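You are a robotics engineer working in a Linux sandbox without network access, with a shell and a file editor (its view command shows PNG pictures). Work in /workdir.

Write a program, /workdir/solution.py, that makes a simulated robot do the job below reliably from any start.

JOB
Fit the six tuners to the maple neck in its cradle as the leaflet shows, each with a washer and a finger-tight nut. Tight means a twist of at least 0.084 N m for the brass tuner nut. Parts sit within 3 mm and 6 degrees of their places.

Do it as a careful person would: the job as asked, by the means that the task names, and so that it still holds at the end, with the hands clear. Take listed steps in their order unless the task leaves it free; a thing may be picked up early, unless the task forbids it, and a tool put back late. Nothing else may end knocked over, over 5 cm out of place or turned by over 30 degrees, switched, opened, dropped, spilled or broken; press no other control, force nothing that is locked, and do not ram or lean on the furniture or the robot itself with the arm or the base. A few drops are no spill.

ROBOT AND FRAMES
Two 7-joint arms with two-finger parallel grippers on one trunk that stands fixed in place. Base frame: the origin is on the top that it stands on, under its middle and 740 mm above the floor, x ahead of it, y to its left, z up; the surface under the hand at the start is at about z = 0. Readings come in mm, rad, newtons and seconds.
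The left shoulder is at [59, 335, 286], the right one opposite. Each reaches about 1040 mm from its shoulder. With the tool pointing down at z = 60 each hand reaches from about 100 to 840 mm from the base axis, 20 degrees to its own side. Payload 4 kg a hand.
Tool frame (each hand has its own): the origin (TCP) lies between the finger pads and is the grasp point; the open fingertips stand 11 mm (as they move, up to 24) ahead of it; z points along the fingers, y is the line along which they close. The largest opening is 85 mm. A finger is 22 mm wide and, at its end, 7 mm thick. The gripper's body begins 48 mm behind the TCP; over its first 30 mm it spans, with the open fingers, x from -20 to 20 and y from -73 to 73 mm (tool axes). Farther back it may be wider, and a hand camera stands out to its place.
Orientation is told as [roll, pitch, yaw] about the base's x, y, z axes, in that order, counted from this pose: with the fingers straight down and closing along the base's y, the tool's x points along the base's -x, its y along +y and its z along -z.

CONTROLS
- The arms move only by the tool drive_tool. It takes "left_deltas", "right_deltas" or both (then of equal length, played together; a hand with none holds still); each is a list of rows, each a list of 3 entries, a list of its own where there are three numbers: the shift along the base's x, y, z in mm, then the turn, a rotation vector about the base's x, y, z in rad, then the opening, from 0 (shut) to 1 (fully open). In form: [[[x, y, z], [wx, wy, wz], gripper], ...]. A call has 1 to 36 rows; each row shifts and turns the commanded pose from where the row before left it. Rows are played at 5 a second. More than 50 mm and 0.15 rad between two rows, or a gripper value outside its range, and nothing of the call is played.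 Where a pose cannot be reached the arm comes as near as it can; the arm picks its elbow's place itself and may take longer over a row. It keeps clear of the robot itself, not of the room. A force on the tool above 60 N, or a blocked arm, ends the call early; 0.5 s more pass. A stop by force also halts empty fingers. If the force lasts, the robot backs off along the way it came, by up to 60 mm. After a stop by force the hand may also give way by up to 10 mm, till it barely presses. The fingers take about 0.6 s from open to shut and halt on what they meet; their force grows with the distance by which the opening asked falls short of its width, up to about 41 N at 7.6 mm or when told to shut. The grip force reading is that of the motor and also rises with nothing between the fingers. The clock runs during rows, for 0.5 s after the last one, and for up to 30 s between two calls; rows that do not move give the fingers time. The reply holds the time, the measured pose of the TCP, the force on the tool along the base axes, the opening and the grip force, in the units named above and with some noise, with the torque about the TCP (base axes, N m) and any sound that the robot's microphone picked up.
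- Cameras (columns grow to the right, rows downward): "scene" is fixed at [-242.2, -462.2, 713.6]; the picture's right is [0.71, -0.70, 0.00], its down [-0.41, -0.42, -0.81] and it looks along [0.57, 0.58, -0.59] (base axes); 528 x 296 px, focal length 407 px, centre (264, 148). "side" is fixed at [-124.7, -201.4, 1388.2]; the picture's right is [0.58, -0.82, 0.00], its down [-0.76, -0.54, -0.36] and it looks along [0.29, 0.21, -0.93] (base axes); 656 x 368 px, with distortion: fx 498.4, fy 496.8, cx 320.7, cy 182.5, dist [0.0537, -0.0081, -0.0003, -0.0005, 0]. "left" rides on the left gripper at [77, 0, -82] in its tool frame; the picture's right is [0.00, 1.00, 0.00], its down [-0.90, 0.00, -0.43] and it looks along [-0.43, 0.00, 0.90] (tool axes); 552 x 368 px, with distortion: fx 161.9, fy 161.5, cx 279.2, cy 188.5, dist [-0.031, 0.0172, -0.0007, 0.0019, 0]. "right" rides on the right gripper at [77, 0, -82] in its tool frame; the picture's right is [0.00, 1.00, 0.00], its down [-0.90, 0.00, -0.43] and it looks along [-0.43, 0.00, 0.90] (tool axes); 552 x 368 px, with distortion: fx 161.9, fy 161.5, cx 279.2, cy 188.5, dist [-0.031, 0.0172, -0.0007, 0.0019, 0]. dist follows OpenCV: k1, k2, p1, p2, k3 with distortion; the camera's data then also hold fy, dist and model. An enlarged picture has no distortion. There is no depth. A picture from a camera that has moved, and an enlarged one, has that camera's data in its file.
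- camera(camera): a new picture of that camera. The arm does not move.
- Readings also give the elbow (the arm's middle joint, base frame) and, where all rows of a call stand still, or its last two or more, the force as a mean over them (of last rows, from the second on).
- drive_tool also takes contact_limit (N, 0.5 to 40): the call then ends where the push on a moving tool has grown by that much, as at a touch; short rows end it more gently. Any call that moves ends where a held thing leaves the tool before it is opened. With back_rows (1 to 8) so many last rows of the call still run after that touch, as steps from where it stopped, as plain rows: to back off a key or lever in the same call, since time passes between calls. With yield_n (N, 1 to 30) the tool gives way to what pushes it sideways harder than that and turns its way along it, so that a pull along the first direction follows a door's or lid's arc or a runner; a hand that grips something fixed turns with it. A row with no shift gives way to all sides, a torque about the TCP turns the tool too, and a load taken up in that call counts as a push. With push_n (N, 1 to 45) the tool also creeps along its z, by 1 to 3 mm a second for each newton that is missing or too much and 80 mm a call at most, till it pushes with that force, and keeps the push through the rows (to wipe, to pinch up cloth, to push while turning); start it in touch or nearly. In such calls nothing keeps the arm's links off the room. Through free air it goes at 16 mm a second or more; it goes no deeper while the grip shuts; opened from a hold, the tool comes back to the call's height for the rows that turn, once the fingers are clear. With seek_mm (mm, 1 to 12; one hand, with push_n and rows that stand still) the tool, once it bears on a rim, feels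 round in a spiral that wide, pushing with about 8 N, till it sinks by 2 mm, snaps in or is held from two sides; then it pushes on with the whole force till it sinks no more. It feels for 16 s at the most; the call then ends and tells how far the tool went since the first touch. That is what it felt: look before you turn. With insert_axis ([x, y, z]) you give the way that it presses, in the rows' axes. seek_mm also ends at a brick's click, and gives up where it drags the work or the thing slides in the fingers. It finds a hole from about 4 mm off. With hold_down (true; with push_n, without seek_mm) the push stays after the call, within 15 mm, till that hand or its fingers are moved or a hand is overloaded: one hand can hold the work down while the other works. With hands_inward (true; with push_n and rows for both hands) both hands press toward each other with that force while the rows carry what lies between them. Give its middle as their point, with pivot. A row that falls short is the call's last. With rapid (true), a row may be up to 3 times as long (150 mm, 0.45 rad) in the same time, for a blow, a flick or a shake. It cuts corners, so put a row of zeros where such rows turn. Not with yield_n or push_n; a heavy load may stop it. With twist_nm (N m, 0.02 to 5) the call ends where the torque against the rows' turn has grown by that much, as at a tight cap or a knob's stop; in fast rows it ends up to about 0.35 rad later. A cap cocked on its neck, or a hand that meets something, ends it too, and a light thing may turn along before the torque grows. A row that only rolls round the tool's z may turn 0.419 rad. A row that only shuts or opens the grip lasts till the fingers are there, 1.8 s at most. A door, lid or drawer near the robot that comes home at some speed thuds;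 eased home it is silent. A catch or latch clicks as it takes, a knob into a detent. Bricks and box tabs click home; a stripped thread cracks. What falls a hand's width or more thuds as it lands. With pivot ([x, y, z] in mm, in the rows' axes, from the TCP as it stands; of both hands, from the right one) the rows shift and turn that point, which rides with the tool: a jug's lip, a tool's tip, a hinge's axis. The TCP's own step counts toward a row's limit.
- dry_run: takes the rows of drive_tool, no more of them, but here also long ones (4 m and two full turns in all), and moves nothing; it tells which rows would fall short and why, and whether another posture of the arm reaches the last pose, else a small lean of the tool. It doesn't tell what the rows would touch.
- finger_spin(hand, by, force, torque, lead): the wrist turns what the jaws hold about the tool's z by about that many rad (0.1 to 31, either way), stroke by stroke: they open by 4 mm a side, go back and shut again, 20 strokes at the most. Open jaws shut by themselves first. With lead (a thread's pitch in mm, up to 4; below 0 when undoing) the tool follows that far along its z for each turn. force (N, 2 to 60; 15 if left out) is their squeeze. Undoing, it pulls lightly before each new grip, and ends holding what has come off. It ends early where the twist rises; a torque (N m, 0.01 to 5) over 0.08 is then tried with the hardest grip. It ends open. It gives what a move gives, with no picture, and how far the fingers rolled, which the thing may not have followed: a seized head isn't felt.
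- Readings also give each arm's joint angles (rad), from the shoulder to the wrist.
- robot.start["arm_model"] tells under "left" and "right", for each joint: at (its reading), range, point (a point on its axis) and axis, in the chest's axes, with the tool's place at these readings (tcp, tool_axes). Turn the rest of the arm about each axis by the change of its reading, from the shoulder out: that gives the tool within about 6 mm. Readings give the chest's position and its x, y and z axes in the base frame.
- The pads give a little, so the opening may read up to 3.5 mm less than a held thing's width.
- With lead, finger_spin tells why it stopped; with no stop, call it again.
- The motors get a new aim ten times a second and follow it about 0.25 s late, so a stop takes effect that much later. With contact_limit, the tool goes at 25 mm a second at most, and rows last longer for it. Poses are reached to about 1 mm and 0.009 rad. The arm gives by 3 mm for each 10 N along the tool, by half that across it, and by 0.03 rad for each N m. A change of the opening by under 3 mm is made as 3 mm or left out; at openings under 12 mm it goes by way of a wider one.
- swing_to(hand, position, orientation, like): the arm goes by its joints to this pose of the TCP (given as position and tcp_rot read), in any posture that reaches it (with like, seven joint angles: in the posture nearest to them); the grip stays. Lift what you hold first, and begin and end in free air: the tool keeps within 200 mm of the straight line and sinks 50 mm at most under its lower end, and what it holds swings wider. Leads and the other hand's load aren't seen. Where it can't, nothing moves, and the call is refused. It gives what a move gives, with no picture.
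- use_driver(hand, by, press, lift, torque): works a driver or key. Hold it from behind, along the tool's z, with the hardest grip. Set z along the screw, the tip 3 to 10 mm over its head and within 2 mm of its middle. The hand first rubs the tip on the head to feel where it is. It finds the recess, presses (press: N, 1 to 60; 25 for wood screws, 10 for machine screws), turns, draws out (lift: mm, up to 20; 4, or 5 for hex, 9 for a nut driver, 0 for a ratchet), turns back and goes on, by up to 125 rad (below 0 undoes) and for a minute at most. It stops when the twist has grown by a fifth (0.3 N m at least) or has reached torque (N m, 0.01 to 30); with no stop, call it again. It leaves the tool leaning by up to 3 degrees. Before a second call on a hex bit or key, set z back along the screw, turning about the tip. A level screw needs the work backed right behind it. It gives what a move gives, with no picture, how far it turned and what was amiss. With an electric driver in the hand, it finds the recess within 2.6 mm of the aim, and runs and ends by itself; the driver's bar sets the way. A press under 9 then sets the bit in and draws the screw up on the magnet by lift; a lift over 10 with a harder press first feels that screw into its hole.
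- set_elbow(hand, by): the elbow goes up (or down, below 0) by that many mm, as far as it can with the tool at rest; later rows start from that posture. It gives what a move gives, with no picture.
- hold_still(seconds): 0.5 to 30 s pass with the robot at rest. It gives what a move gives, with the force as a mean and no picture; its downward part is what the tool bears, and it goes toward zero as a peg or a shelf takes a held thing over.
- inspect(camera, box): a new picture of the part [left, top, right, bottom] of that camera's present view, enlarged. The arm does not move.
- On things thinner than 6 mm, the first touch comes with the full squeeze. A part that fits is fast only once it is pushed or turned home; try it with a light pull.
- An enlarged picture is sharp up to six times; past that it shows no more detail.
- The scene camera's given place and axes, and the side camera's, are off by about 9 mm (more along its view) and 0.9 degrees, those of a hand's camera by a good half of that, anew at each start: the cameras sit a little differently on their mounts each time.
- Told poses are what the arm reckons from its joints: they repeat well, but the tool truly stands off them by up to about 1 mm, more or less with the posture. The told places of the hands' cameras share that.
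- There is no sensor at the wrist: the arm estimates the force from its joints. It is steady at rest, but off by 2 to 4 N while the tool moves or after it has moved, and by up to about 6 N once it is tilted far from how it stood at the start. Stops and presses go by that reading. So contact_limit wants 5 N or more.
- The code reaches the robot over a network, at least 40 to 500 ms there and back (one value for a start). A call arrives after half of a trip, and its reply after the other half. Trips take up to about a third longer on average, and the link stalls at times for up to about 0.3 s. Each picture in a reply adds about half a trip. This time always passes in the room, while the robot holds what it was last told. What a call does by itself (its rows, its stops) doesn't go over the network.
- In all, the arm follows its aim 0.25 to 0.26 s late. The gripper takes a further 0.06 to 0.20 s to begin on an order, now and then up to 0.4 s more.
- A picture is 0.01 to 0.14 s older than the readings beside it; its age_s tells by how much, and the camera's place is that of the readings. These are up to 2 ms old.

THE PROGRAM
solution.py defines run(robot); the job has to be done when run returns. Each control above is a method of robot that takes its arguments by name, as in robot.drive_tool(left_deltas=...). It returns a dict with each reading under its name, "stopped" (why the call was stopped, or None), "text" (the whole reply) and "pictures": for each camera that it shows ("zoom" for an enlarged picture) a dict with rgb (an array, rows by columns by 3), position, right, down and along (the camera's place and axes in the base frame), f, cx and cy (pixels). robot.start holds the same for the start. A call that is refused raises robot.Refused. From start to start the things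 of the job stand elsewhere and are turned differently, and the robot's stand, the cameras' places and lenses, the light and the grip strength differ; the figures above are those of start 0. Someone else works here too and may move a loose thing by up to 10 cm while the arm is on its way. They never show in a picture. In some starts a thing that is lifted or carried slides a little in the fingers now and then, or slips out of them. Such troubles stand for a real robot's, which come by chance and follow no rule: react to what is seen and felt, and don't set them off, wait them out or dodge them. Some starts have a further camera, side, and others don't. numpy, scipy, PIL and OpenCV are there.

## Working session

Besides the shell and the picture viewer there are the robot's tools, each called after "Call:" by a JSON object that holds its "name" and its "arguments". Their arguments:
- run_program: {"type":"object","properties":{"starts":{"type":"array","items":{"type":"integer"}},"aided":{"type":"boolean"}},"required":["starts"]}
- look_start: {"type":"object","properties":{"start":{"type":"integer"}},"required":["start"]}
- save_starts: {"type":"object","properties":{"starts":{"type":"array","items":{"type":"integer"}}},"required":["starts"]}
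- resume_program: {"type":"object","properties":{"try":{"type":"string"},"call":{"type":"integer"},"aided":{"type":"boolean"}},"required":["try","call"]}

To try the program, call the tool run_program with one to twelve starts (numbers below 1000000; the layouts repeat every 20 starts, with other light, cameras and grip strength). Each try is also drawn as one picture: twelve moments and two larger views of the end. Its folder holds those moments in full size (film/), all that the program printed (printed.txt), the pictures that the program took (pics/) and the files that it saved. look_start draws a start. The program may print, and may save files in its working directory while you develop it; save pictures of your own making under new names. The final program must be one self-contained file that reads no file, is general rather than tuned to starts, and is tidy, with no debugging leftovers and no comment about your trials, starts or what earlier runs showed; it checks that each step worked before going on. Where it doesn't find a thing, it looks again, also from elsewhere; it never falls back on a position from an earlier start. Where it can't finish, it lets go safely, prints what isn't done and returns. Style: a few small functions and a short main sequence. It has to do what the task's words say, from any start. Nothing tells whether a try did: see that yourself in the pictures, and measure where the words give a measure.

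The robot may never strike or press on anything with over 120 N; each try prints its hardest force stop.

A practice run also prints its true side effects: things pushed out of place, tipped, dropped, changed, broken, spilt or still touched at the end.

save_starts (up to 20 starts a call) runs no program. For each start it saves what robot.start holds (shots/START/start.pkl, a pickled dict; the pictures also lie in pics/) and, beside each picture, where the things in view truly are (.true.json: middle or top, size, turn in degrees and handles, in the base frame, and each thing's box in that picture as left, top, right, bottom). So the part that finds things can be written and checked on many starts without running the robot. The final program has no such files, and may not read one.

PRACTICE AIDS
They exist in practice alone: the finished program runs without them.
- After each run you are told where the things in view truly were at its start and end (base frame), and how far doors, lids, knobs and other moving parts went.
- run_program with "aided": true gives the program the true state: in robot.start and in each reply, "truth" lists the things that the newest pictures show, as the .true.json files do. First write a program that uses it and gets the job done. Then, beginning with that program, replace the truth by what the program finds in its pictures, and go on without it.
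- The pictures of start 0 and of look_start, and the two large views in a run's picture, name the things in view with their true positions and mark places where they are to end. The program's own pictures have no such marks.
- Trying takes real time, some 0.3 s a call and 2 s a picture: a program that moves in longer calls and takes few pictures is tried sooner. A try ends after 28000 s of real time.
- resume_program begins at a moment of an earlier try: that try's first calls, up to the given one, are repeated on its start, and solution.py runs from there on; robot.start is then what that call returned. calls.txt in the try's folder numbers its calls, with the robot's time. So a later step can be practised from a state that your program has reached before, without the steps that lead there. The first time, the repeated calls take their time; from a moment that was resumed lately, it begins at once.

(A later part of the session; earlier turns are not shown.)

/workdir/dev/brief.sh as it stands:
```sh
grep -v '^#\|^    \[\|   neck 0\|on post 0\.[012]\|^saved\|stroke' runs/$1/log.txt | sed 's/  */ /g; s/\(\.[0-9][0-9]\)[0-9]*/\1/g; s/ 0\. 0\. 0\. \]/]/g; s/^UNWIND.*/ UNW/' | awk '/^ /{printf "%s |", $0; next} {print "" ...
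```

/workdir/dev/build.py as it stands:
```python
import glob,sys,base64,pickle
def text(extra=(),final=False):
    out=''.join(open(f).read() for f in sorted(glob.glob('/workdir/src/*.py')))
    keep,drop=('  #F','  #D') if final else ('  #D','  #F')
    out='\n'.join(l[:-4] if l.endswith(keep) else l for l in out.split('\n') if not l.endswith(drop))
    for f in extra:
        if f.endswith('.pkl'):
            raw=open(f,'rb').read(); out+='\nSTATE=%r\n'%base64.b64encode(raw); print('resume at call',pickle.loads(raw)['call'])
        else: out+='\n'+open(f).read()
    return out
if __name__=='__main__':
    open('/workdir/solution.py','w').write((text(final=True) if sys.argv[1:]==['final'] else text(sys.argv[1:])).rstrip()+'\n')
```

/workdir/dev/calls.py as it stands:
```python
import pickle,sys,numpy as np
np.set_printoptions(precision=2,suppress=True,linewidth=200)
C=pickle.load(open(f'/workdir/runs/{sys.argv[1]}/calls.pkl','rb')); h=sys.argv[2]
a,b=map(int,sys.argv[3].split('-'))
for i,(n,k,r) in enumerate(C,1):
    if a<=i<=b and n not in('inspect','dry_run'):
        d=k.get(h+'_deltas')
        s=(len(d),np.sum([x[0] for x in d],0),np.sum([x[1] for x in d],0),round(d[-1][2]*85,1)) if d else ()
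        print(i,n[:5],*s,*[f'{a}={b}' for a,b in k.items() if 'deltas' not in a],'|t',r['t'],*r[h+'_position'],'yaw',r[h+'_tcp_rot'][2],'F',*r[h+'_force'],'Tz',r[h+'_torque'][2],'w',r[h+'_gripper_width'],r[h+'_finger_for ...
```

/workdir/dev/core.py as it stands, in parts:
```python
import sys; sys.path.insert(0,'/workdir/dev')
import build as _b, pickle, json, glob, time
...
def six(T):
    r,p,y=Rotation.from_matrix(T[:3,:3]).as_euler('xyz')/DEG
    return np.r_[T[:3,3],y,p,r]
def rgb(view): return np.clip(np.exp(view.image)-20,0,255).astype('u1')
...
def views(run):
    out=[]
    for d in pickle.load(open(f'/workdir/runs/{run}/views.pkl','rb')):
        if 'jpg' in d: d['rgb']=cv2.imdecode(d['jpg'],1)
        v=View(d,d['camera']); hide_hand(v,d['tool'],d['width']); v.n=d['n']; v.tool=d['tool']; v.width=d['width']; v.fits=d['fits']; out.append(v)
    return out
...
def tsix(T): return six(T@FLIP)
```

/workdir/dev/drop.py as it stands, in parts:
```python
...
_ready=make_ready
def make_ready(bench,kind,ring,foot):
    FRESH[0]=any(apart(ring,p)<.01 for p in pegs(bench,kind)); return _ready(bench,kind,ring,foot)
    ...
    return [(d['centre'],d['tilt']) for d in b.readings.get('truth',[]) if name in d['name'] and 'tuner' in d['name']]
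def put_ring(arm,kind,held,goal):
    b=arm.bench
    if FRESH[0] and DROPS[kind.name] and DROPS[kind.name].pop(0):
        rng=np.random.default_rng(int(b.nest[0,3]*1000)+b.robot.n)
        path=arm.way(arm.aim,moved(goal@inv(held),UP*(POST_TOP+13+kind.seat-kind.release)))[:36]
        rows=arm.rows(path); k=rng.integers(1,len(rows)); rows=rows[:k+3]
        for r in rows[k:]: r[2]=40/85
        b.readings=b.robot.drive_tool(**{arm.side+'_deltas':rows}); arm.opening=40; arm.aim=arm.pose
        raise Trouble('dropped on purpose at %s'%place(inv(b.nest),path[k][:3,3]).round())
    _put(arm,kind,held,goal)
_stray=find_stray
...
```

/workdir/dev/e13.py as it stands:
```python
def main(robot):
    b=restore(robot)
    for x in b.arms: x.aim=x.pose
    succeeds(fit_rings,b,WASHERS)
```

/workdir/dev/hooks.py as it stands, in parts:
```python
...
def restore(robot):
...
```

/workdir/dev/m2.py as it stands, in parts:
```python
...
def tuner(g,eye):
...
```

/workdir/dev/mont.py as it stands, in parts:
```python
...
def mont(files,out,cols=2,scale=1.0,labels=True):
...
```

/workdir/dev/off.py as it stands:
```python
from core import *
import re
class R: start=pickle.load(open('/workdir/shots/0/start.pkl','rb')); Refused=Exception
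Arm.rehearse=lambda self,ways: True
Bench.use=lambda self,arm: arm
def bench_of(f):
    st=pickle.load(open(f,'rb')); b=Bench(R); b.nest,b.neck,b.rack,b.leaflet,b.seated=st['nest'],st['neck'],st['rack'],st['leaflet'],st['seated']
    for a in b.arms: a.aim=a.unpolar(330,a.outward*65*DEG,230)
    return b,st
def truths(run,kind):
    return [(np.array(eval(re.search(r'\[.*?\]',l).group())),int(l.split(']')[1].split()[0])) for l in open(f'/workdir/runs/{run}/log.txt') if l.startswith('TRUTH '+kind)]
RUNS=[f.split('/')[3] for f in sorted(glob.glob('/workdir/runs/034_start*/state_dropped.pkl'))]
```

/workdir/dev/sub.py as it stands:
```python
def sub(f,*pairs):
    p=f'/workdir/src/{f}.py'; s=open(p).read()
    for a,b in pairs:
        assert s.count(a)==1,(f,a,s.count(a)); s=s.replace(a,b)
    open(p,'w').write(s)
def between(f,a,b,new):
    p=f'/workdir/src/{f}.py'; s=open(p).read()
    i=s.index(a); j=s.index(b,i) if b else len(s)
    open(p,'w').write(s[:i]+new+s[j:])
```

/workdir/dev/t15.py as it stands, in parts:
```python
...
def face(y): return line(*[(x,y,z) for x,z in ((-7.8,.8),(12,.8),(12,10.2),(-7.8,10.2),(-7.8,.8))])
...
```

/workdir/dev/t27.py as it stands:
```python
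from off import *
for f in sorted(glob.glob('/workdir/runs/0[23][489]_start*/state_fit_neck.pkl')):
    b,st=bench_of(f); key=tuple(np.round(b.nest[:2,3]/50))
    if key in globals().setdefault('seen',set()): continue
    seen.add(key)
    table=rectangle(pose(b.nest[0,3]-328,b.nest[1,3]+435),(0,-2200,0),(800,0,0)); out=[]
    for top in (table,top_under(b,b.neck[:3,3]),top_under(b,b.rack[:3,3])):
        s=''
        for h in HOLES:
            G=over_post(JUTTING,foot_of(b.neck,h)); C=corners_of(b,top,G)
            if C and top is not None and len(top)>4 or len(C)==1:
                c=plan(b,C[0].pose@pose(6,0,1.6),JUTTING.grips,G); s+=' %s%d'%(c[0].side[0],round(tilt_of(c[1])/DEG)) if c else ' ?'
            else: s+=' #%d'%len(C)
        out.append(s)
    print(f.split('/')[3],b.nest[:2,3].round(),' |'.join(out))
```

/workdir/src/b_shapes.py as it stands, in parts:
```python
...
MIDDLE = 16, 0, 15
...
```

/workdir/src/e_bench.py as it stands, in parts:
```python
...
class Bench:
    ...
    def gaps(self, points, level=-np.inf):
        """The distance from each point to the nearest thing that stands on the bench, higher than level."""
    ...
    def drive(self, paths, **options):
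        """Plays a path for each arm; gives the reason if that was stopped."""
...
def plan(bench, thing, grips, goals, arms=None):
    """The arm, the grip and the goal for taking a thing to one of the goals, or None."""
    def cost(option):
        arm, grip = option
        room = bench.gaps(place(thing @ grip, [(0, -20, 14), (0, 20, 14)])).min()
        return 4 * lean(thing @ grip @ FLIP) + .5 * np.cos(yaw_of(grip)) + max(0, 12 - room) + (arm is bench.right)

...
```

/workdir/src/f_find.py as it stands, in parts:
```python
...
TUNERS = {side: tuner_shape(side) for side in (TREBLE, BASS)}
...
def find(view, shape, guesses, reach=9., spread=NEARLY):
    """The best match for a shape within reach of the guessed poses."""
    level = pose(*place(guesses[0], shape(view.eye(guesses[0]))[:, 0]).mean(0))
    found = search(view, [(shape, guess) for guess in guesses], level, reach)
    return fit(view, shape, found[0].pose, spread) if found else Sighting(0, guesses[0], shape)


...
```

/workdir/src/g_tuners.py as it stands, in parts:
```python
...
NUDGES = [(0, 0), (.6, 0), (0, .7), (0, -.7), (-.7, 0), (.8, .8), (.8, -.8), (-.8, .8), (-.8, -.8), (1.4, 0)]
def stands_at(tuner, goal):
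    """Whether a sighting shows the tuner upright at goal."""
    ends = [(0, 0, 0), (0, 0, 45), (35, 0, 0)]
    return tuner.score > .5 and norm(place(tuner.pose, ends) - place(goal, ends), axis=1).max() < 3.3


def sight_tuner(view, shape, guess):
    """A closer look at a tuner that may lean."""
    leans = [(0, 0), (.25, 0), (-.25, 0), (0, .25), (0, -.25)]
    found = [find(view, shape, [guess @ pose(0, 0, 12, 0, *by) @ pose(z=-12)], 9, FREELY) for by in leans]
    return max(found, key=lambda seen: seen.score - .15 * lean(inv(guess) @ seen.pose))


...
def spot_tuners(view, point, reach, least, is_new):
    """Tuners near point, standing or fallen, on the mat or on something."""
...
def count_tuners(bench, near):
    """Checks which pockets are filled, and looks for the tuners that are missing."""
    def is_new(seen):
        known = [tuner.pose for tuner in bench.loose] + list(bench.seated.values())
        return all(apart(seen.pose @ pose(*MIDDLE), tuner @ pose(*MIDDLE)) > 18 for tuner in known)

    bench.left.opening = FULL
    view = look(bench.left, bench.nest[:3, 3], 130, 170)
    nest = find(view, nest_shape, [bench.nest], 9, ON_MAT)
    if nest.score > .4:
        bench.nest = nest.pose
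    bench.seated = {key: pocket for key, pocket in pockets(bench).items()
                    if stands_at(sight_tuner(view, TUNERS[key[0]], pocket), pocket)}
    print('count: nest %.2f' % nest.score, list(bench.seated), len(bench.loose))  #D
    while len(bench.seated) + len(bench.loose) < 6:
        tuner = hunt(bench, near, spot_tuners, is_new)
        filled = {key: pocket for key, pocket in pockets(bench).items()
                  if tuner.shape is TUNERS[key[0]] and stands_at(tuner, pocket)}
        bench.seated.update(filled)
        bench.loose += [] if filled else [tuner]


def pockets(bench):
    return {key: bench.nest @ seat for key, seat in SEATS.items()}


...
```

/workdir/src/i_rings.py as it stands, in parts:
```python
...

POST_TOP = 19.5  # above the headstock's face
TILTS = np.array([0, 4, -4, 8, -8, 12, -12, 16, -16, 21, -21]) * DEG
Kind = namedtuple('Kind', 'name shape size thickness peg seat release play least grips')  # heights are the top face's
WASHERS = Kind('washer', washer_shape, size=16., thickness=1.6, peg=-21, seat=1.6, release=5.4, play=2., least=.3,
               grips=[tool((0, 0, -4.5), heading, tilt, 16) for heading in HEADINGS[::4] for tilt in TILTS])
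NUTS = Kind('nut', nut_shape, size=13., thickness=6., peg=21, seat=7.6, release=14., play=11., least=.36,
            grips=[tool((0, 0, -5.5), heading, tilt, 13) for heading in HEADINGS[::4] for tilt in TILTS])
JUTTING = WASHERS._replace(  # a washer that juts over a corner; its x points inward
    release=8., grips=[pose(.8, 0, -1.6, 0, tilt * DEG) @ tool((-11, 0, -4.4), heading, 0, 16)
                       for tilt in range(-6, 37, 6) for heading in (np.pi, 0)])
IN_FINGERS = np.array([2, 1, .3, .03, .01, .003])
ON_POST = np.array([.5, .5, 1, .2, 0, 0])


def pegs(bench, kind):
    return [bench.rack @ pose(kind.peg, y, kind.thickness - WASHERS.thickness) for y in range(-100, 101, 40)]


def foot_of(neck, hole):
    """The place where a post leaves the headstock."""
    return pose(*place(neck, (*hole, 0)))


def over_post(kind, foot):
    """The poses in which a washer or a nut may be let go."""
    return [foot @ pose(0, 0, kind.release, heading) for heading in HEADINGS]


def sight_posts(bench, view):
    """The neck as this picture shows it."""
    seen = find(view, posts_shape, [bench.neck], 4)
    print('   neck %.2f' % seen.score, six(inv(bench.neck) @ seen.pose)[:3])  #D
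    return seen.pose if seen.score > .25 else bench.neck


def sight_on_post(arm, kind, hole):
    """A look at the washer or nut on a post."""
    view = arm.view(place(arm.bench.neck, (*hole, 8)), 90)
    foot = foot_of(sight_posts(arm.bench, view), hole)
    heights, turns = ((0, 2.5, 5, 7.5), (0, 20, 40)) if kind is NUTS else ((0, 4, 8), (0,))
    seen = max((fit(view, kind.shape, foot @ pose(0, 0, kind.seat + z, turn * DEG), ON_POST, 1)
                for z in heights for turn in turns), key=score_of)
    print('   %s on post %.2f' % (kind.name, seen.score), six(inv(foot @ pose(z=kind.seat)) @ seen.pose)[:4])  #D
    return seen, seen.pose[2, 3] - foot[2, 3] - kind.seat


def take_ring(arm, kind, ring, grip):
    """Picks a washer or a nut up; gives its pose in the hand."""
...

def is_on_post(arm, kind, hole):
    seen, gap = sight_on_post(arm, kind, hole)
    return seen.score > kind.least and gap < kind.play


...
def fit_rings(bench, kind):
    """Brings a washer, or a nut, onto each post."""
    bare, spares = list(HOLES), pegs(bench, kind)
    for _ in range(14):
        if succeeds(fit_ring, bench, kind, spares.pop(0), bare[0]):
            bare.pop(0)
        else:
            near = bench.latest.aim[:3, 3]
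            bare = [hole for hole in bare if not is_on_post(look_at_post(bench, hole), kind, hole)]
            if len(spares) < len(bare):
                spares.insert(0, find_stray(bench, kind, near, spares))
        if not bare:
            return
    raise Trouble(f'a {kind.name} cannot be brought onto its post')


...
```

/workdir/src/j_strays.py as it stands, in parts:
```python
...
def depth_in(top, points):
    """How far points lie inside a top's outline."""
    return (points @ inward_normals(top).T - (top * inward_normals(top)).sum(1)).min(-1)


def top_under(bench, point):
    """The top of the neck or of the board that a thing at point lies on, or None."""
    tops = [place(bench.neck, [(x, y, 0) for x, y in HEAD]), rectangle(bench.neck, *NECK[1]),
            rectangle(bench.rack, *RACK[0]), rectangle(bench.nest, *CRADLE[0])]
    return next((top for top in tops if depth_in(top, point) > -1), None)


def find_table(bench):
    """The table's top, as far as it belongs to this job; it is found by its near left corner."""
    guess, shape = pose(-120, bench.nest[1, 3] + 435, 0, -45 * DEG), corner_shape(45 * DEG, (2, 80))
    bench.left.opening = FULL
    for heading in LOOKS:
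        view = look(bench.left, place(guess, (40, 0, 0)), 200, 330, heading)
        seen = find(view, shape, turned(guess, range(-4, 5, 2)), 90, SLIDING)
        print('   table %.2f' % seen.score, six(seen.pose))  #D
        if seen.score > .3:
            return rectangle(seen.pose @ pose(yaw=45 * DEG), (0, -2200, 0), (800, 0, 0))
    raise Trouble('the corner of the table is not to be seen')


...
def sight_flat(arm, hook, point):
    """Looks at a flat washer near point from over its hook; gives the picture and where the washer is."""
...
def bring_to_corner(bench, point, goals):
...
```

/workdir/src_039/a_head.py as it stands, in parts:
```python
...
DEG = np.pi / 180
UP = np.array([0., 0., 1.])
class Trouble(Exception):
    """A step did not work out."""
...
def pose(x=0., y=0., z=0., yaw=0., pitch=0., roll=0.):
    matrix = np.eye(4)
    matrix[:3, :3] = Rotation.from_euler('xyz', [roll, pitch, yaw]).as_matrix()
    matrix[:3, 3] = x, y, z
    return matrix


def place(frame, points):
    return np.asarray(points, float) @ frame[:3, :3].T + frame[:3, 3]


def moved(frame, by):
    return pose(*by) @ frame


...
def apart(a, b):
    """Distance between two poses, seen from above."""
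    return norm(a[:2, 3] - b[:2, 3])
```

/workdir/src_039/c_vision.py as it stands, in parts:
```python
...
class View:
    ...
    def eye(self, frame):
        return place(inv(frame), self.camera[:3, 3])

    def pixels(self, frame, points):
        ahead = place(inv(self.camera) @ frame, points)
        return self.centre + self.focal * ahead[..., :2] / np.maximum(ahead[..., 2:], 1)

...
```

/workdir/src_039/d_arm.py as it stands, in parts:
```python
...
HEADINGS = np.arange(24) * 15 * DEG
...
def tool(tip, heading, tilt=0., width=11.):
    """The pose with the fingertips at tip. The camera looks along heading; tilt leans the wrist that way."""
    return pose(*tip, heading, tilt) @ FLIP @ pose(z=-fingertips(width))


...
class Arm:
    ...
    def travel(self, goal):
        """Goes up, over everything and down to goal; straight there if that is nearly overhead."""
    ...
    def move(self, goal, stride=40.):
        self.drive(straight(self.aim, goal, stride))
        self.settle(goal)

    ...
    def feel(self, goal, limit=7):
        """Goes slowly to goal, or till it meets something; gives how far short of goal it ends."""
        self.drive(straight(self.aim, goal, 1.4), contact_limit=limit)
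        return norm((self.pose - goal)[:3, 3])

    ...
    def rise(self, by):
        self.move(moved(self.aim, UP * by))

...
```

View /workdir/view/a.png

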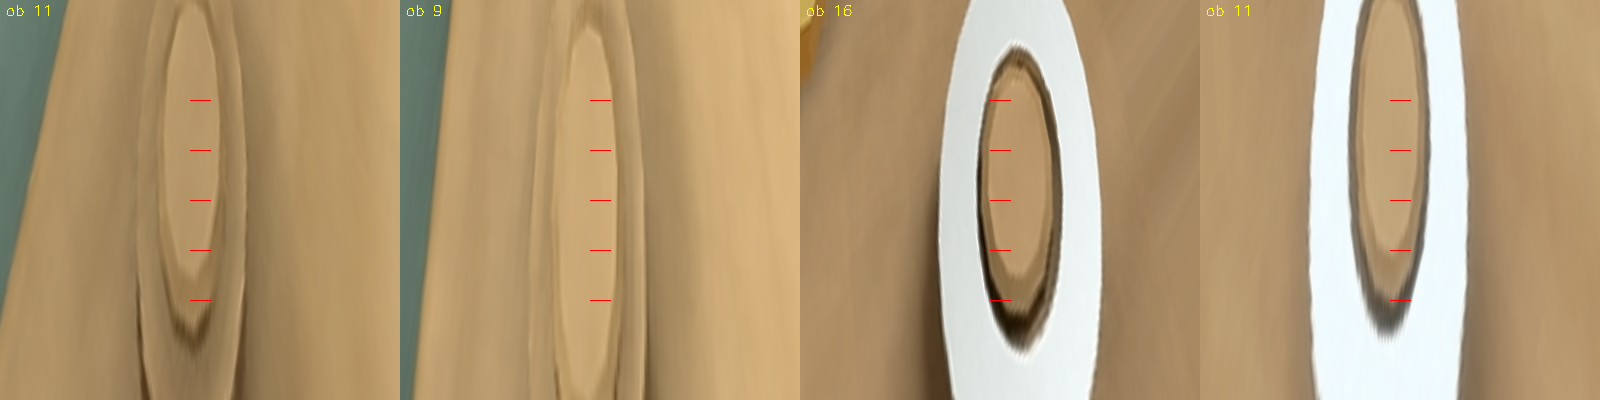

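```bash
cd /workdir; cat > /tmp/p.py <<'EOF'
import sys; sys.path.insert(0,'/workdir/dev')
from sub import *
sub('e_bench',("room = bench.gaps(place(thing @ grip, [(0, -20, 14), (0, 20, 14)])).min()","room = bench.gaps(place(thing @ grip, [(0, -20, 14), (0, 20, 14)]), thing[2, 3]).min()"))
between('i_rings','POST_TOP =','IN_FINGERS','''TILTS = np.array([0, 4, -4, 8, -8, 12, -12, 16, -16, 21, -21]) * DEG
# Heights are those of the top face. A ring is let go at release above the headstock and slides on to
# seat, or as much as play above that; hover above release, it is well clear of the post.
Kind = namedtuple('Kind', 'name shape size thickness peg seat release hover play least grips')
WASHERS = Kind('washer', washer_shape, size=16, thickness=1.6, peg=-21, seat=1.6, release=5.4, hover=29, play=2,
               least=.3, grips=[tool((0, 0, -4.5), heading, tilt, 16) for heading in HEADINGS[::4] for tilt in TILTS])
NUTS = Kind('nut', nut_shape, size=13, thickness=6, peg=21, seat=7.6, release=14, hover=26, play=11,
            least=.36, grips=[tool((0, 0, -5.5), heading, tilt, 13) for heading in HEADINGS[::4] for tilt in TILTS])
JUTTING = WASHERS._replace(  # a washer that juts over a corner, with its x pointing inward
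    hover=20, grips=[pose(.8, 0, -1.6, 0, tilt * DEG) @ tool((-11, 0, -4.4), heading, 0, 16)
                     for tilt in range(0, 37, 6) for heading in (np.pi, 0)])
''')
between('i_rings','def over_post','def sight_on_post','''def all_round(frames):
    return [frame @ pose(yaw=heading) for frame in frames for heading in HEADINGS]


def shift_of(view, shape, frame):
    """How far off its known pose a picture shows a thing; not at all if it does not show it."""
    seen = find(view, shape, [frame], 4)
    print('   neck %.2f' % seen.score, six(inv(frame) @ seen.pose)[:3])  #D
    return (seen.pose - frame)[:3, 3] * (seen.score > .25)


''')
sub('i_rings',("foot = foot_of(sight_posts(arm.bench, view), hole)","foot = moved(foot_of(arm.bench.neck, hole), shift_of(view, posts_shape, arm.bench.neck))"))
between('i_rings','def put_ring','def is_on_post','''def put_ring(arm, kind, held, goal, landmark):
    """Lowers a held washer or nut to goal and lets go. The landmark (shape, pose) is for taking aim."""
    arm.travel(moved(goal @ inv(held), UP * kind.hover))
    for nudge in NUDGES[:5]:
        view = arm.view(place(goal, (0, 0, 15)), 110)
        seen = find(view, kind.shape, [arm.pose @ held], 6, IN_FINGERS)
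        print('   in hand %.2f' % seen.score, six(inv(arm.pose @ held) @ seen.pose)[:3])  #D
        if seen.score < .4:
            raise Trouble(f'a {kind.name} has slid in the fingers')
        held = inv(arm.pose) @ seen.pose
        aim = moved(goal, shift_of(view, *landmark)) @ pose(*nudge) @ inv(held)
        arm.move(moved(aim, UP * (kind.hover - 10)))
        short = arm.feel(aim)
        print('   short %.1f' % short)  #D
        if short < 4.5:
            arm.grip(kind.size + 8)
            arm.rise(25)
            return
        arm.move(moved(aim, UP * kind.hover))
    raise Trouble(f'a {kind.name} does not go over its post')


def plan_ring(bench, kind, ring, goals):
    chosen = plan(bench, ring, kind.grips, all_round(goals))
    if not chosen:
        raise Trouble(f'a {kind.name} is out of reach')
    print(kind.name, chosen[0].side, tsix(chosen[1])[3:5], six(chosen[2])[:4], bench.robot.n, bench.readings['t'])  #D
    return chosen


def fit_ring(bench, kind, ring, hole, spares):
    ring = make_ready(bench, kind, ring, spares)
    arm, grip, goal = plan_ring(bench, kind, ring, [foot_of(bench.neck, hole) @ pose(z=kind.release)])
    put_ring(arm, kind, take_ring(arm, kind, ring, grip), goal, (posts_shape, bench.neck))
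    if not is_on_post(arm, kind, hole):
        raise Trouble(f'a {kind.name} is not to be seen on its post')


''')
sub('i_rings',("spares.pop(0), bare[0]):","spares.pop(0), bare[0], spares):"))
sub('j_strays',("(0, -2200, 0)","(0, -3000, 0)"))
between('j_strays','def make_ready',None,'''def put_back(bench, point, empty):
    """Returns a flat washer to one of the empty pegs; gives that peg."""
    washer = bring_to_corner(bench, point, all_round(empty))
    arm, grip, goal = plan_ring(bench, JUTTING, washer, empty)
    neighbour = min(pegs(bench, NUTS), key=lambda nut: apart(nut, goal))
    put_ring(arm, JUTTING, take_ring(arm, JUTTING, washer, grip), goal, (nut_shape, neighbour))
    return min(empty, key=lambda peg: apart(peg, goal))


def make_ready(bench, kind, ring, spares):
    """Sees to it that a washer or a nut can be gripped; gives its pose."""
    for peg in pegs(bench, kind):
        if apart(ring, peg) < 3:
            return moved(ring, (peg - ring)[:3, 3])
    if kind is WASHERS:
        empty = [peg for peg in pegs(bench, kind) if all(apart(peg, spare) > 9 for spare in spares)]
        return put_back(bench, ring[:3, 3], empty)
    top = top_under(bench, ring[:3, 3])
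    return moved(ring, UP * ((0 if top is None else top[0, 2]) + kind.thickness - ring[2, 3]))
''')
sub('g_tuners',("""    bench.seated = {key: pocket for key, pocket in pockets(bench).items()
                    if stands_at(sight_tuner(view, TUNERS[key[0]], pocket), pocket)}
""","""    bench.seated = {key: pocket for key, pocket in pockets(bench).items()
                    if stands_at(sight_tuner(view, TUNERS[key[0]], pocket), pocket)}
"""))
s=open('/workdir/dev/drop.py').read()
s=s.replace("def make_ready(bench,kind,ring,foot):","def make_ready(bench,kind,ring,spares):").replace("_ready(bench,kind,ring,foot)","_ready(bench,kind,ring,spares)").replace("def put_ring(arm,kind,held,goal):","def put_ring(arm,kind,held,goal,landmark):").replace("_put(arm,kind,held,goal)","_put(arm,kind,held,goal,landmark)").replace("(POST_TOP+13+kind.seat-kind.release)","kind.hover")
open('/workdir/dev/drop.py','w').write(s)
EOF
python3 /tmp/p.py; cd dev; sed -i 's/(0,-2200,0)/(0,-3000,0)/; s/G=over_post(JUTTING,foot_of(b.neck,h))/G=all_round(pegs(b,WASHERS)[:1+HOLES.index(h)])/' t27.py; python3 t27.py; ls ../runs/034_start*/state_rack.pkl | wc -l; cat > t29.py <<'EOF'
from off import *
b,st=bench_of('/workdir/runs/039_start12/state_fit_tuners.pkl'); b.seated={k:p for k,p in b.seated.items() if k!=(-1,1)}
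def is_new(seen): return all(apart(seen.pose @ pose(*MIDDLE), t @ pose(*MIDDLE)) > 18 for t in b.seated.values())
for v in views('039_start12'):
    if v.n in (232,237):
        t=time.time(); print([(round(s.score,2),six(s.pose)) for s in spot_tuners(v,place(v.camera,(0,0,0))*[0,0,0]+[207,294,10],95,.45,is_new)],time.time()-t)
EOF
python3 t29.py | cut -c1-400
```

```text
028_start1 [206. 545.]  l0 l0 l0 l0 l0 l0 | l0 l0 l0 l0 l0 l0 | #4 #4 #4 #4 #4 #4
028_start2 [157. 545.]  l-12 l-12 l-12 l-12 l-12 l-12 | l-12 l-12 l-12 l-12 l-12 l-12 | #4 #4 #4 #4 #4 #4
028_start4 [208. 595.]  l-6 l-6 l-6 l-6 l-6 l-6 | l0 l0 l0 l0 l0 l0 | #4 #4 #4 #4 #4 #4
028_start5 [257. 246.]  l0 l0 l0 l0 l0 l0 | r0 r0 r0 r0 r0 r0 | #4 #4 #4 #4 #4 #4
028_start6 [256. 345.]  l0 l0 l0 l0 l0 l0 | l-24 l-24 l-24 l-24 l-24 l-24 | #4 #4 #4 #4 #4 #4
034_start0 [206. 295.]  l0 l0 l0 l0 l0 l0 | r0 r0 r0 r0 r0 r0 | #4 #4 #4 #4 #4 #4
034_start10 [157. 596.]  l-12 l-12 l-12 l-12 l-12 l-12 | l-12 l-12 l-12 l-12 l-12 l-6 | #3 #3 #3 #3 #3 #3
039_start11 [207. 196.]  l-6 l-6 l-6 l-6 l-6 l-6 | r0 r0 r0 r0 r0 r0 | #4 #4 #4 #4 #4 #4
11
[(np.float64(0.68), array([230.93, 339.36,  15.04,   1.35, -15.81,  -1.38])), (np.float64(0.54), array([230.47, 254.81,   0.  , -86.63,   0.  ,   0.  ])), (np.float64(0.5), array([182.44, 254.2 ,   0.  , -93.29,   0.  ,   0.  ])), (np.float64(0.48), array([229.55, 299.32,  13.36, -96.1 ,   1.39,   0.78]))] 2.413658380508423
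[(np.float64(0.65), array([230.46, 338.86,  15.37,   1.36, -15.6 ,  -1.2 ])), (np.float64(0.53), array([230.16, 254.29,   0.  , -86.4 ,   0.  ,   0.  ]))] 2.346095085144043
```

```bash
cd /workdir; cat > /tmp/p.py <<'EOF'
import sys; sys.path.insert(0,'/workdir/dev')
from sub import *
sub('g_tuners',("""        known = [tuner.pose for tuner in bench.loose] + list(bench.seated.values())
        return all(apart(seen.pose @ pose(*MIDDLE), tuner @ pose(*MIDDLE)) > 18 for tuner in known)
""","""        known = [tuner.pose for tuner in bench.loose] + list(bench.seated.values())
        parts = pose(2, 0, 5.5), pose(35, 0, 5.5)  # the housing and the key
        return all(apart(seen.pose @ a, tuner @ b) > 12 for tuner in known for a in parts for b in parts)
"""))
EOF
python3 /tmp/p.py; sed -i "s/^DROPS=.*; _put/DROPS={'washer':[1,1,1,1,0,0],'nut':[0]*6}; _put/" dev/drop.py; python3 dev/build.py dev/hooks.py dev/drop.py runs/034_start8/state_rack.pkl dev/e13.py
```

```text
resume at call 261
```

Call:
{"name": "resume_program", "arguments": {"try": "034_start8", "call": 261, "aided": true}}

```text
start 8: the program ran to its end; ended at 1904 s after 604 calls; force stops 0; side effects: none; picture: runs/041_start8/film.png
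truly, at the start (base frame, mm): fretted maple neck middle [424.0, 68.0, 15.0], turned -90.0 degrees; bass side tuner middle [460.0, 490.0, 22.0], turned 12.0 degrees; tuner washer middle [305.0, 126.0, 21.0], turned -92.0 degrees; bass side tuner middle [188.0, 550.0, 22.0], turned 75.0 degrees; tuner washer middle [304.0, 86.0, 21.0], turned -92.0 degrees; bass side tuner middle [273.0, 521.0, 22.0], turned 19.0 degrees; tuner washer middle [303.0, 46.0, 21.0], turned -92.0 degrees; treble side tuner middle [326.0, 271.0, 22.0], turned -42.0 degrees; tuner washer middle [301.0, 6.0, 21.0], turned -92.0 degrees; treble side tuner middle [104.0, 197.0, 22.0], turned -146.0 degrees; tuner washer middle [300.0, -34.0, 21.0], turned -92.0 degrees; treble side tuner middle [229.0, 439.0, 22.0], turned -47.0 degrees; tuner washer middle [299.0, -74.0, 21.0], turned -92.0 degrees; brass tuner nut middle [347.0, 125.0, 23.0], turned -92.0 degrees; brass tuner nut middle [346.0, 85.0, 23.0], turned -92.0 degrees; brass tuner nut middle [345.0, 45.0, 23.0], turned -92.0 degrees
truly, at the end (base frame, mm): fretted maple neck middle [206.0, 67.0, 40.0], turned -90.0 degrees; tuner washer middle [305.0, 126.0, 21.0], turned -92.0 degrees; tuner washer middle [304.0, 86.0, 21.0], turned -92.0 degrees; bass side tuner middle [246.0, 251.0, 36.0], turned -89.0 degrees; tuner washer middle [303.0, 46.0, 21.0], turned -92.0 degrees; treble side tuner middle [168.0, 251.0, 36.0], turned -91.0 degrees; tuner washer middle [301.0, 6.0, 21.0], turned -92.0 degrees; treble side tuner middle [168.0, 293.0, 36.0], turned -91.0 degrees; tuner washer middle [233.0, 204.0, 9.0], turned -123.0 degrees; treble side tuner middle [167.0, 335.0, 36.0], turned -90.0 degrees; tuner washer middle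 [185.0, 255.0, 40.0], turned -116.0 degrees; brass tuner nut middle [347.0, 125.0, 23.0], turned -92.0 degrees; brass tuner nut middle [346.0, 85.0, 23.0], turned -92.0 degrees; brass tuner nut middle [345.0, 45.0, 23.0], turned -92.0 degrees; brass tuner nut middle [343.0, 5.0, 23.0], turned -92.0 degrees; brass tuner nut middle [342.0, -35.0, 23.0], turned -92.0 degrees
Setback: a washer is not where it was.
Setback: a washer is not where it was.
Setback: a washer is not where it was.
Setback: a washer is not where it was.
Setback: a washer is not where it was.
Setback: a washer cannot be brought onto its post.
real 468 calls 604 MB 204
```

```bash
cd /workdir; sh dev/brief.sh 041_start8 900 | cut -c1-1100 | head -24
```

```text
washer right [180. -0.] [184.62 256.02 44.97 0. ] 5 617.7 pick 0.74 [-0.03 -2.08 0. -0.17] | width 16.0 [ 0.23 -0.11 -0.86] |
Setback: dropped on purpose at [ 61. -204. 92.]. UNW | hunt 0.90 [264.41 111.67 3.07 40.18 0. 0. ] 0.88 [263.6 111.67 3.33 39.91 0. 0. ] |
stray [ 59. -183.] [263.6 111.67 3.33] [([264.0, 112.0, 1.0], 0)] table 0.78 [-123.75 731.53 0. -44.59 0. 0. ] | hook left [120. 14. 25.] 112 131 [-35.75 643.67 0. ] | flat 0.83 [-0.55 -0.22 1.6 ] | dragged 3.6 [-0.26 -0.89 0. ] [4.3, -2.9, 6.8] | flat 0.05 [-4.41 3.4 1.6 ] |
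Setback: a washer is not where it was. hunt 0.93 [-105.3 674.17 1.59 9.74 0. 0. ] 0.92 [-105.15 673.08 3.3 49.48 0. 0. ] |
stray [-313. 377.] [-105.15 673.08 3.3 ] [([-104.0, 673.0, 1.0], 0)] table 0.79 [-124.06 731.43 0. -44.64 0. 0. ] | hook left [ 30. 14. -25.] 11 11 [-112.06 721.08 0. ] | flat 0.71 [ 0.22 -0.39 1.6 ] | dragged 3.9 [ 0.05 -0.19 0. ] [2.4, -1.1, 3.5] | flat 0.74 [ 1.22 -1.91 1.6 ] | hook left [ 75. 14. -25.] 2 2 [-124.06 731.43 0. ] | flat 0.80 [0.27 0.04 1.6 ] | corner 0.87 inside 17.7 aside 1.1 [ 0.67 -0.4 0. -0.09 0. 0. ] | dragged 3.3 [0.08 0.73 0. ] [1.1, -0.9, 3.1] | flat 0.83 [ 1.83 -0.82 1.6 ] | corner 0.77 inside 11.3 aside 1.4 [ 0.82 -0.52 0. -0.17 0. 0. ] | dragged 3.4 [ 0.22 -0.62 0. ] [1.9, -0.7, 3.8] | flat 0.77 [-0.06 0.43 1.6 ] | corner 0.84 inside 7.6 aside -0.3 [ 0.46 -0.27 0. -0.18 0. 0. ] | dragged 3.7 [ 0.86 -0.51 0. ] [0.7, -2.5, 4.9] | flat 0.83 [-1.46 -0.87 1.6 ] | corner 0.82 inside 6.1 aside -1.1 [ 0.92 -0.57 0. 0.02 0. 0. ] |
washer left [180. -0.] [298.76 -71.82 21.6 -1.95] 150 912.2 pick 0.74 [0.16 0.77 0. 0.09] | width 14.8 [-0.15 -1.7 0.04] | in hand 0.78 [-0.23 1.53 -0.05] | short 1.0 |
washer right [180. -0.] [184.62 256.02 44.97 0. ] 171 974.6 pick 0.74 [ 0.51 -2.11 0. -1.31] | width 14.8 [ 0.09 -0.16 0.24] | in hand 0.70 [ 0.5 0.13 -0. ] | short 0.5 | washer on post 0.56 [-0.12 0.36 -0.24 -5.25] |
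washer left [180. 12.] [228.62 255.77 44.97 120. ] 192 1028.9 pick 0.81 [ 0.56 -0.94 0. -0.45] | width 16.0 [-0.04 0.1 0.32] |
Setback: dropped on purpose at [ 25. -43. 92.]. hunt 0.59 [232.56 205.63 17.93 10.07 0. 0. ] 0.73 [232.36 204.15 9.65 10.81 0. 0. ] |
stray [ 27. -90.] [232.36 204.15 9.65] [([233.0, 204.0, 9.0], 0)] hook right [ 30. 14. -25.] 2 2 [234.37 211.73 53.57] | flat 0.15 [-12.04 -2.87 1.6 ] |
Setback: a washer is not where it was. UNW | hunt 0.66 [232.38 202.49 17.07 9.86 0. 0. ] 0.70 [231.44 203.36 10.38 30.78 0. 0. ] |
stray [ 26. -91.] [231.44 203.36 10.38] [([233.0, 204.0, 9.0], 0)] hook left [120. 14. 25.] 2 2 [234.37 211.73 53.57] | flat 0.13 [-9.74 -7.38 1.6 ] |
Setback: a washer is not where it was. hunt 0.71 [233.15 202.6 15.33 10.54 0. 0. ] 0.70 [231.86 203.7 10.39 30.5 0. 0. ] |
stray [ 26. -91.] [231.86 203.7 10.39] [([233.0, 204.0, 9.0], 0)] hook left [120. 14. 25.] 2 2 [234.37 211.73 53.57] | flat 0.13 [-9.98 -7.67 1.6 ] |
Setback: a washer is not where it was. hunt 0.66 [233.41 204.69 17.58 10.04 0. 0. ] 0.68 [232.82 204.44 11.17 49.36 0. 0. ] |
stray [ 27. -90.] [232.82 204.44 11.17] [([233.0, 204.0, 9.0], 0)] hook right [ 30. 14. -25.] 2 2 [234.37 211.73 53.57] | flat 0.13 [-11.39 -2.89 1.6 ] |
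Setback: a washer is not where it was. hunt 0.66 [232.78 202.55 16.13 9.51 0. 0. ] 0.72 [232.21 203.68 10.51 20.28 0. 0. ] |
stray [ 27. -91.] [232.21 203.68 10.51] [([233.0, 204.0, 9.0], 0)] hook right [ 30. 14. -25.] 2 2 [234.37 211.73 53.57] | flat 0.13 [-10.32 -7.65 1.6 ] |
Setback: a washer is not where it was. hunt 0.72 [232.72 202.93 9.46 39.61 0. 0. ] 0.71 [231.9 203.88 9.61 9.53 0. 0. ] |
stray [ 26. -91.] [231.9 203.88 9.61] [([233.0, 204.0, 9.0], 0)] hook left [120. 14. 25.] 2 2 [234.37 211.73 53.57] | flat 0.13 [-8.27 -7.41 1.6 ] |
Setback: a washer is not where it was. UNW | hunt 0.69 [233.46 204.28 7.59 29.9 0. 0. ] 0.70 [233.23 203.66 11.02 30.22 0. 0. ] |
stray [ 28. -91.] [233.23 203.66 11.02] [([233.0, 204.0, 9.0], 0)] hook right [ 30. 14. -25.] 2 2 [234.37 211.73 53.57] | flat 0.12 [-11.64 -2.15 1.6 ] |
Setback: a washer is not where it was. UNW | hunt 0.65 [232.38 202.51 16.52 29.97 0. 0. ] 0.74 [231.76 203.06 10.59 29.82 0. 0. ] |
```

```bash
cd /workdir; grep -n '^#' runs/041_start8/log.txt | head -8 | cut -c1-250; python3 dev/calls.py 041_start8 left 60-84 | cut -c1-190
```

```text
5:# 12 634.8
33:# 75 800.8
84:# 201 1053.4
101:# 237 1129.6
122:# 280 1226.2
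139:# 308 1263.9
156:# 342 1336.1
173:# 384 1441.7
60 drive 1 [0. 0. 0.] [0. 0. 0.] 40.0 |t 743.9 -71.4 629.0 200.1 yaw -1.309 F 0.6 -0.3 -0.9 Tz 0.01 w 40.5 0.0 
61 drive 36 [ 344.47 -462.44  -81.05] [-0.17 -0.29 -2.7 ] 40.0 |t 752.0 273.1 166.4 119.4 yaw 2.324 F 1.9 0.8 -1.2 Tz -0.06 w 40.8 0.1 
62 drive 4 [ -2.49 -54.85  -6.95] [-0.04  0.02 -0.24] 40.0 |t 753.7 270.1 111.8 112.3 yaw 2.095 F -0.4 -1.2 0.1 Tz 0.12 w 40.8 0.1 
63 drive 2 [  0.     0.   -48.78] [0. 0. 0.] 40.0 |t 755.1 270.0 111.4 64.1 yaw 2.096 F 0.5 -0.2 -0.1 Tz -0.01 w 40.5 0.1 
65 drive 1 [0. 0. 0.] [0. 0. 0.] 0.0 |t 757.2 270.5 111.9 63.3 yaw 2.096 F 1.1 -0.2 -0.5 Tz -0.02 w 0.0 16.6 
66 drive 1 [ -0.55  -0.22 -30.  ] [0. 0. 0.] 0.0 |t 758.4 269.9 111.3 33.7 yaw 2.094 F -0.3 0.3 0.9 Tz 0.19 w 0.0 16.9 
67 drive 9 [  0.   0. -12.] [0. 0. 0.] 0.0 contact_limit=6 |t 761.3 270.0 111.5 24.8 yaw 2.094 F 0.6 0.0 0.5 Tz 0.14 w 0.0 17.1 stopped in row 9 (left hand): the force on the tool changed 
68 drive 36 [ 80.76 183.89  -1.96] [-0.  0.  0.] 0.0 contact_limit=15 |t 771.5 351.0 295.7 24.4 yaw 2.098 F 0.6 -1.5 6.2 Tz -0.04 w 0.0 16.8 
69 drive 36 [-92. 188.   0.] [0. 0. 0.] 0.0 contact_limit=15 |t 781.6 260.5 483.2 24.9 yaw 2.098 F 4.3 -2.7 6.5 Tz 0.08 w 0.0 16.9 
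70 drive 36 [-272.  144.    0.] [0. 0. 0.] 0.0 contact_limit=15 |t 794.9 -13.1 626.4 24.7 yaw 2.096 F 4.7 -3.5 6.0 Tz -0.06 w 0.0 15.3 
71 drive 4 [-16.  16.   0.] [0. 0. 0.] 0.0 contact_limit=15 |t 796.7 -29.5 642.5 24.8 yaw 2.098 F 4.3 -2.9 6.8 Tz -0.03 w 0.0 15.2 
72 drive 3 [ 0.  0. 38.] [0. 0. 0.] 0.0 |t 798.1 -29.6 642.9 60.6 yaw 2.096 F 0.9 0.7 -1.3 Tz 0.02 w 0.0 14.7 
73 drive 1 [0. 0. 0.] [0. 0. 0.] 40.0 |t 799.6 -29.3 642.8 60.7 yaw 2.096 F 1.0 1.1 -1.1 Tz 0.01 w 40.0 0.0 
74 drive 1 [-0.26 -0.89  2.38] [0. 0. 0.] 40.0 |t 800.8 -29.9 642.1 63.0 yaw 2.096 F 1.4 0.5 -1.5 Tz -0.05 w 40.0 0.1 
76 drive 1 [0. 0. 0.] [0. 0. 0.] 52.0 |t 802.5 -29.8 642.2 63.0 yaw 2.096 F 1.6 0.4 -1.5 Tz -0.07 w 52.0 0.0 
77 drive 2 [ 0.    0.   48.78] [0. 0. 0.] 52.0 |t 803.8 -29.5 642.2 112.2 yaw 2.096 F 1.2 -0.3 -0.9 Tz 0.07 w 52.0 0.1 
78 drive |t 804.8 -29.5 642.3 111.7 yaw 2.096 F 1.5 -0.3 -0.7 Tz 0.05 w 52.0 0.0 
79 drive 36 [ 258.23 -345.41    0.  ] [0.57 0.03 0.45] 40.0 |t 813.1 228.0 297.4 112.1 yaw 2.539 F 0.8 0.0 -0.4 Tz -0.02 w 40.0 0.1 
80 drive 7 [-38.38 -44.38   0.  ] [0.09 0.03 0.06] 40.0 |t 815.3 189.7 252.5 112.0 yaw 2.616 F 1.7 -0.1 -0.4 Tz -0.04 w 40.0 0.1 
81 drive 1 [  0.     0.   -19.36] [0. 0. 0.] 40.0 |t 816.5 189.2 252.3 92.6 yaw 2.616 F 0.0 0.0 1.8 Tz 0.07 w 40.0 0.0 
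83 drive 3 [41.16  1.38 19.36] [-0.07 -0.12  0.  ] 40.0 |t 818.5 231.3 254.5 112.0 yaw 2.618 F -0.6 -1.3 -0.9 Tz -0.09 w 40.0 0.1 
84 drive 1 [  0.     0.   -18.67] [0. 0. 0.] 40.0 |t 819.6 231.2 254.7 93.0 yaw 2.616 F 0.5 -0.6 0.6 Tz -0.01 w 40.0 0.0 
```

```bash
cd /workdir; cat > dev/e15.py <<'EOF'
def main(robot):
    b=restore(robot); a=b.left
    for x in b.arms: x.aim=x.pose
    W=np.array([300,640,0.])
    a.opening=30; a.travel(tool(W+UP*30,np.pi,0,30))
    W=find(a.view(W,200),washer_shape,[pose(*W[:2],1.6)],70,np.array([3,3,0,0,0,0])).pose[:3,3]*[1,1,0]
    def true(hook):
        p=(a.pose-hook)[:3,3]
        for cam in ('left','scene'):
            t=[(d['centre'],d['tilt']) for d in robot.camera(camera=cam).get('truth',[]) if 'washer' in d['name'] and d['centre'][1]>500]
            if t: break
        if not t: return '?',p*[1,1,0]
        c,tl=t[0]; return '(%d,%d,%d|%d)'%(*(c-p)[:2].round(),c[2],tl),np.array([*c[:2],0.])
    stops=[np.array([*p,0.]) for p in ((300,800),(100,850),(-20,700),(250,720))]
    for k,(h,roll) in enumerate(((120,25),(120,25),(200,-25),(200,25),(120,25),(200,-25),(160,14),(160,-14))):
        hook=pose(0,0,0,h*DEG,14*DEG,roll*DEG)@tool((-9.5,5*np.sign(roll),0),0,0,0); out=[]
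        _,W=sight_flat(a,hook,W); goal=stops[k%4]; route=np.linspace(W,goal,int(norm(goal-W)/8)+2)
        a.grip(0); a.move(moved(hook,route[0]+UP*8)); short=a.feel(moved(hook,route[0]-UP*4),6)
        for part in np.array_split(route,2):
            a.drive([moved(hook,p+UP*(short-6)) for p in part],contact_limit=15); out.append(true(hook)[0])
        a.drive([moved(a.aim,UP*4),moved(a.aim,UP*8),moved(a.aim,UP*38)]); out.append('up'+true(hook)[0])
        a.grip(40); s,W=true(hook); out.append('open'+s)
        print('RES',h,roll,'%.1f'%short,*out)
EOF
python3 dev/build.py dev/hooks.py runs/024_start2/state_flat.pkl dev/e15.py
```

```text
resume at call 173
```

Call:
{"name": "resume_program", "arguments": {"try": "024_start2", "call": 173, "aided": true}}

```text
start 2: the program ran to its end; ended at 427 s after 65 calls; force stops 0; side effects: tn washer0 is still touched; picture: runs/042_start2/film.png
truly, at the start (base frame, mm): fretted maple neck middle [371.0, 273.0, 15.0], turned -91.0 degrees; bass side tuner middle [125.0, 690.0, 22.0], turned -101.0 degrees; tuner washer middle [249.0, 440.0, 21.0], turned -93.0 degrees; bass side tuner middle [282.0, 821.0, 22.0], turned -79.0 degrees; tuner washer middle [247.0, 400.0, 21.0], turned -93.0 degrees; bass side tuner middle [272.0, 513.0, 22.0], turned 125.0 degrees; tuner washer middle [245.0, 360.0, 21.0], turned -93.0 degrees; treble side tuner middle [-38.0, 663.0, 22.0], turned -58.0 degrees; tuner washer middle [242.0, 320.0, 21.0], turned -93.0 degrees; treble side tuner middle [242.0, 673.0, 22.0], turned 22.0 degrees; tuner washer middle [240.0, 280.0, 21.0], turned -93.0 degrees; treble side tuner middle [167.0, 822.0, 22.0], turned 161.0 degrees; tuner washer middle [238.0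, 240.0, 21.0], turned -93.0 degrees; brass tuner nut middle [291.0, 438.0, 23.0], turned -93.0 degrees; brass tuner nut middle [289.0, 398.0, 23.0], turned -93.0 degrees; brass tuner nut middle [287.0, 358.0, 23.0], turned -93.0 degrees
truly, at the end (base frame, mm): fretted maple neck middle [157.0, 318.0, 40.0], turned -90.0 degrees; bass side tuner middle [196.0, 585.0, 36.0], turned -89.0 degrees; tuner washer middle [27.0, 714.0, 1.0], turned -62.0 degrees; bass side tuner middle [196.0, 501.0, 36.0], turned -90.0 degrees; bass side tuner middle [196.0, 543.0, 36.0], turned -90.0 degrees; treble side tuner middle [117.0, 543.0, 36.0], turned -91.0 degrees; treble side tuner middle [117.0, 585.0, 36.0], turned -91.0 degrees; treble side tuner middle [117.0, 501.0, 36.0], turned -90.0 degrees; brass tuner nut middle [291.0, 437.0, 23.0], turned -93.0 degrees; brass tuner nut middle [289.0, 398.0, 23.0], turned -93.0 degrees; brass tuner nut middle [287.0, 358.0, 23.0], turned -93.0 degrees; brass tuner nut middle [284.0, 318.0, 23.0], turned -93.0 degrees; brass tuner nut middle [282.0, 278.0, 23.0], turned -93.0 degrees; brass tuner nut middle [280.0, 238.0, 23.0], turned -93.0 degrees; ceramic bar magnet middle [202.0, -510.0, 4.0], turned -90.0 degrees; pickup base plate middle [132.0, -510.0, 21.0], turned -90.0 degrees
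Traceback (most recent call last): | run | main | drive | drive | call | <run_path>.Trouble: the robot refused a call (row 1 steps farther than a row can; nothing moved)
real 51 calls 65 MB 109
```

```bash
cd /workdir; grep 'RES\|^#\|Trouble' runs/042_start2/log.txt | cut -c1-200 | head -30
```

```text
#12 camera {'camera': 'left'} t None ['taken']
#14 camera {'camera': 'left'} t None ['taken']
#16 camera {'camera': 'left'} t None ['taken']
#18 camera {'camera': 'left'} t None ['taken']
RES 120 25 4.8 (0,-1,1|0) (-1,0,1|0) up(-1,-1,1|0) open(-1,-1,1|0)
#26 camera {'camera': 'left'} t None ['taken']
#28 camera {'camera': 'left'} t None ['taken']
#30 camera {'camera': 'left'} t None ['taken']
#32 camera {'camera': 'left'} t None ['taken']
RES 120 25 5.1 (1,0,1|0) (1,-2,1|0) up(0,-1,1|0) open(0,-1,1|0)
#41 camera {'camera': 'left'} t None ['taken']
#43 camera {'camera': 'left'} t None ['taken']
#45 camera {'camera': 'left'} t None ['taken']
#47 camera {'camera': 'left'} t None ['taken']
RES 200 -25 4.5 (1,3,1|0) (-2,3,1|0) up(-3,2,1|0) open(-3,2,1|0)
#64 camera {'camera': 'left'} t None ['taken']
#65 drive_tool REFUSED row 1 steps farther than a row can; nothing moved
Traceback (most recent call last): | run | main | drive | drive | call | <run_path>.Trouble: the robot refused a call (row 1 steps farther than a row can; nothing moved)
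```

```bash
cd /workdir; cat > /tmp/p.py <<'EOF'
import sys; sys.path.insert(0,'/workdir/dev')
from sub import *
sub('j_strays',("if depth_in(top, point) > -1), None)","if depth_in(top, point) > -1 and top[0, 2] < point[2] + 7), None)"))
EOF
python3 /tmp/p.py; cd dev; cat > t30.py <<'EOF'
from off import *
ims=[]
for run in RUNS:
    V=views(run)[-14:]
    for p,t in truths(run,'nut'):
        if 30<t<150:
            c=[(norm(v.pixels(pose(),p)-(276,184))+norm(v.eye(pose(*p))),v) for v in V]; v=min(c,key=lambda c:c[0])[1]
            u=v.pixels(pose(),p).astype(int); im=rgb(v)[...,::-1]; h=int(v.focal*22/norm(v.eye(pose(*p))))
            im=cv2.resize(cv2.getRectSubPix(np.ascontiguousarray(im),(2*h,2*h),tuple(map(float,u))),(260,260),interpolation=cv2.INTER_CUBIC)
            cv2.putText(im,'%s #%d %s'%(run[9:],v.n,v.eye(pose(*p)).round()),(3,14),0,.4,(0,255,255)); ims.append(im)
mont(ims,'/workdir/view/a.png',5,1)
EOF
python3 t30.py
```

```text
(no output)
```

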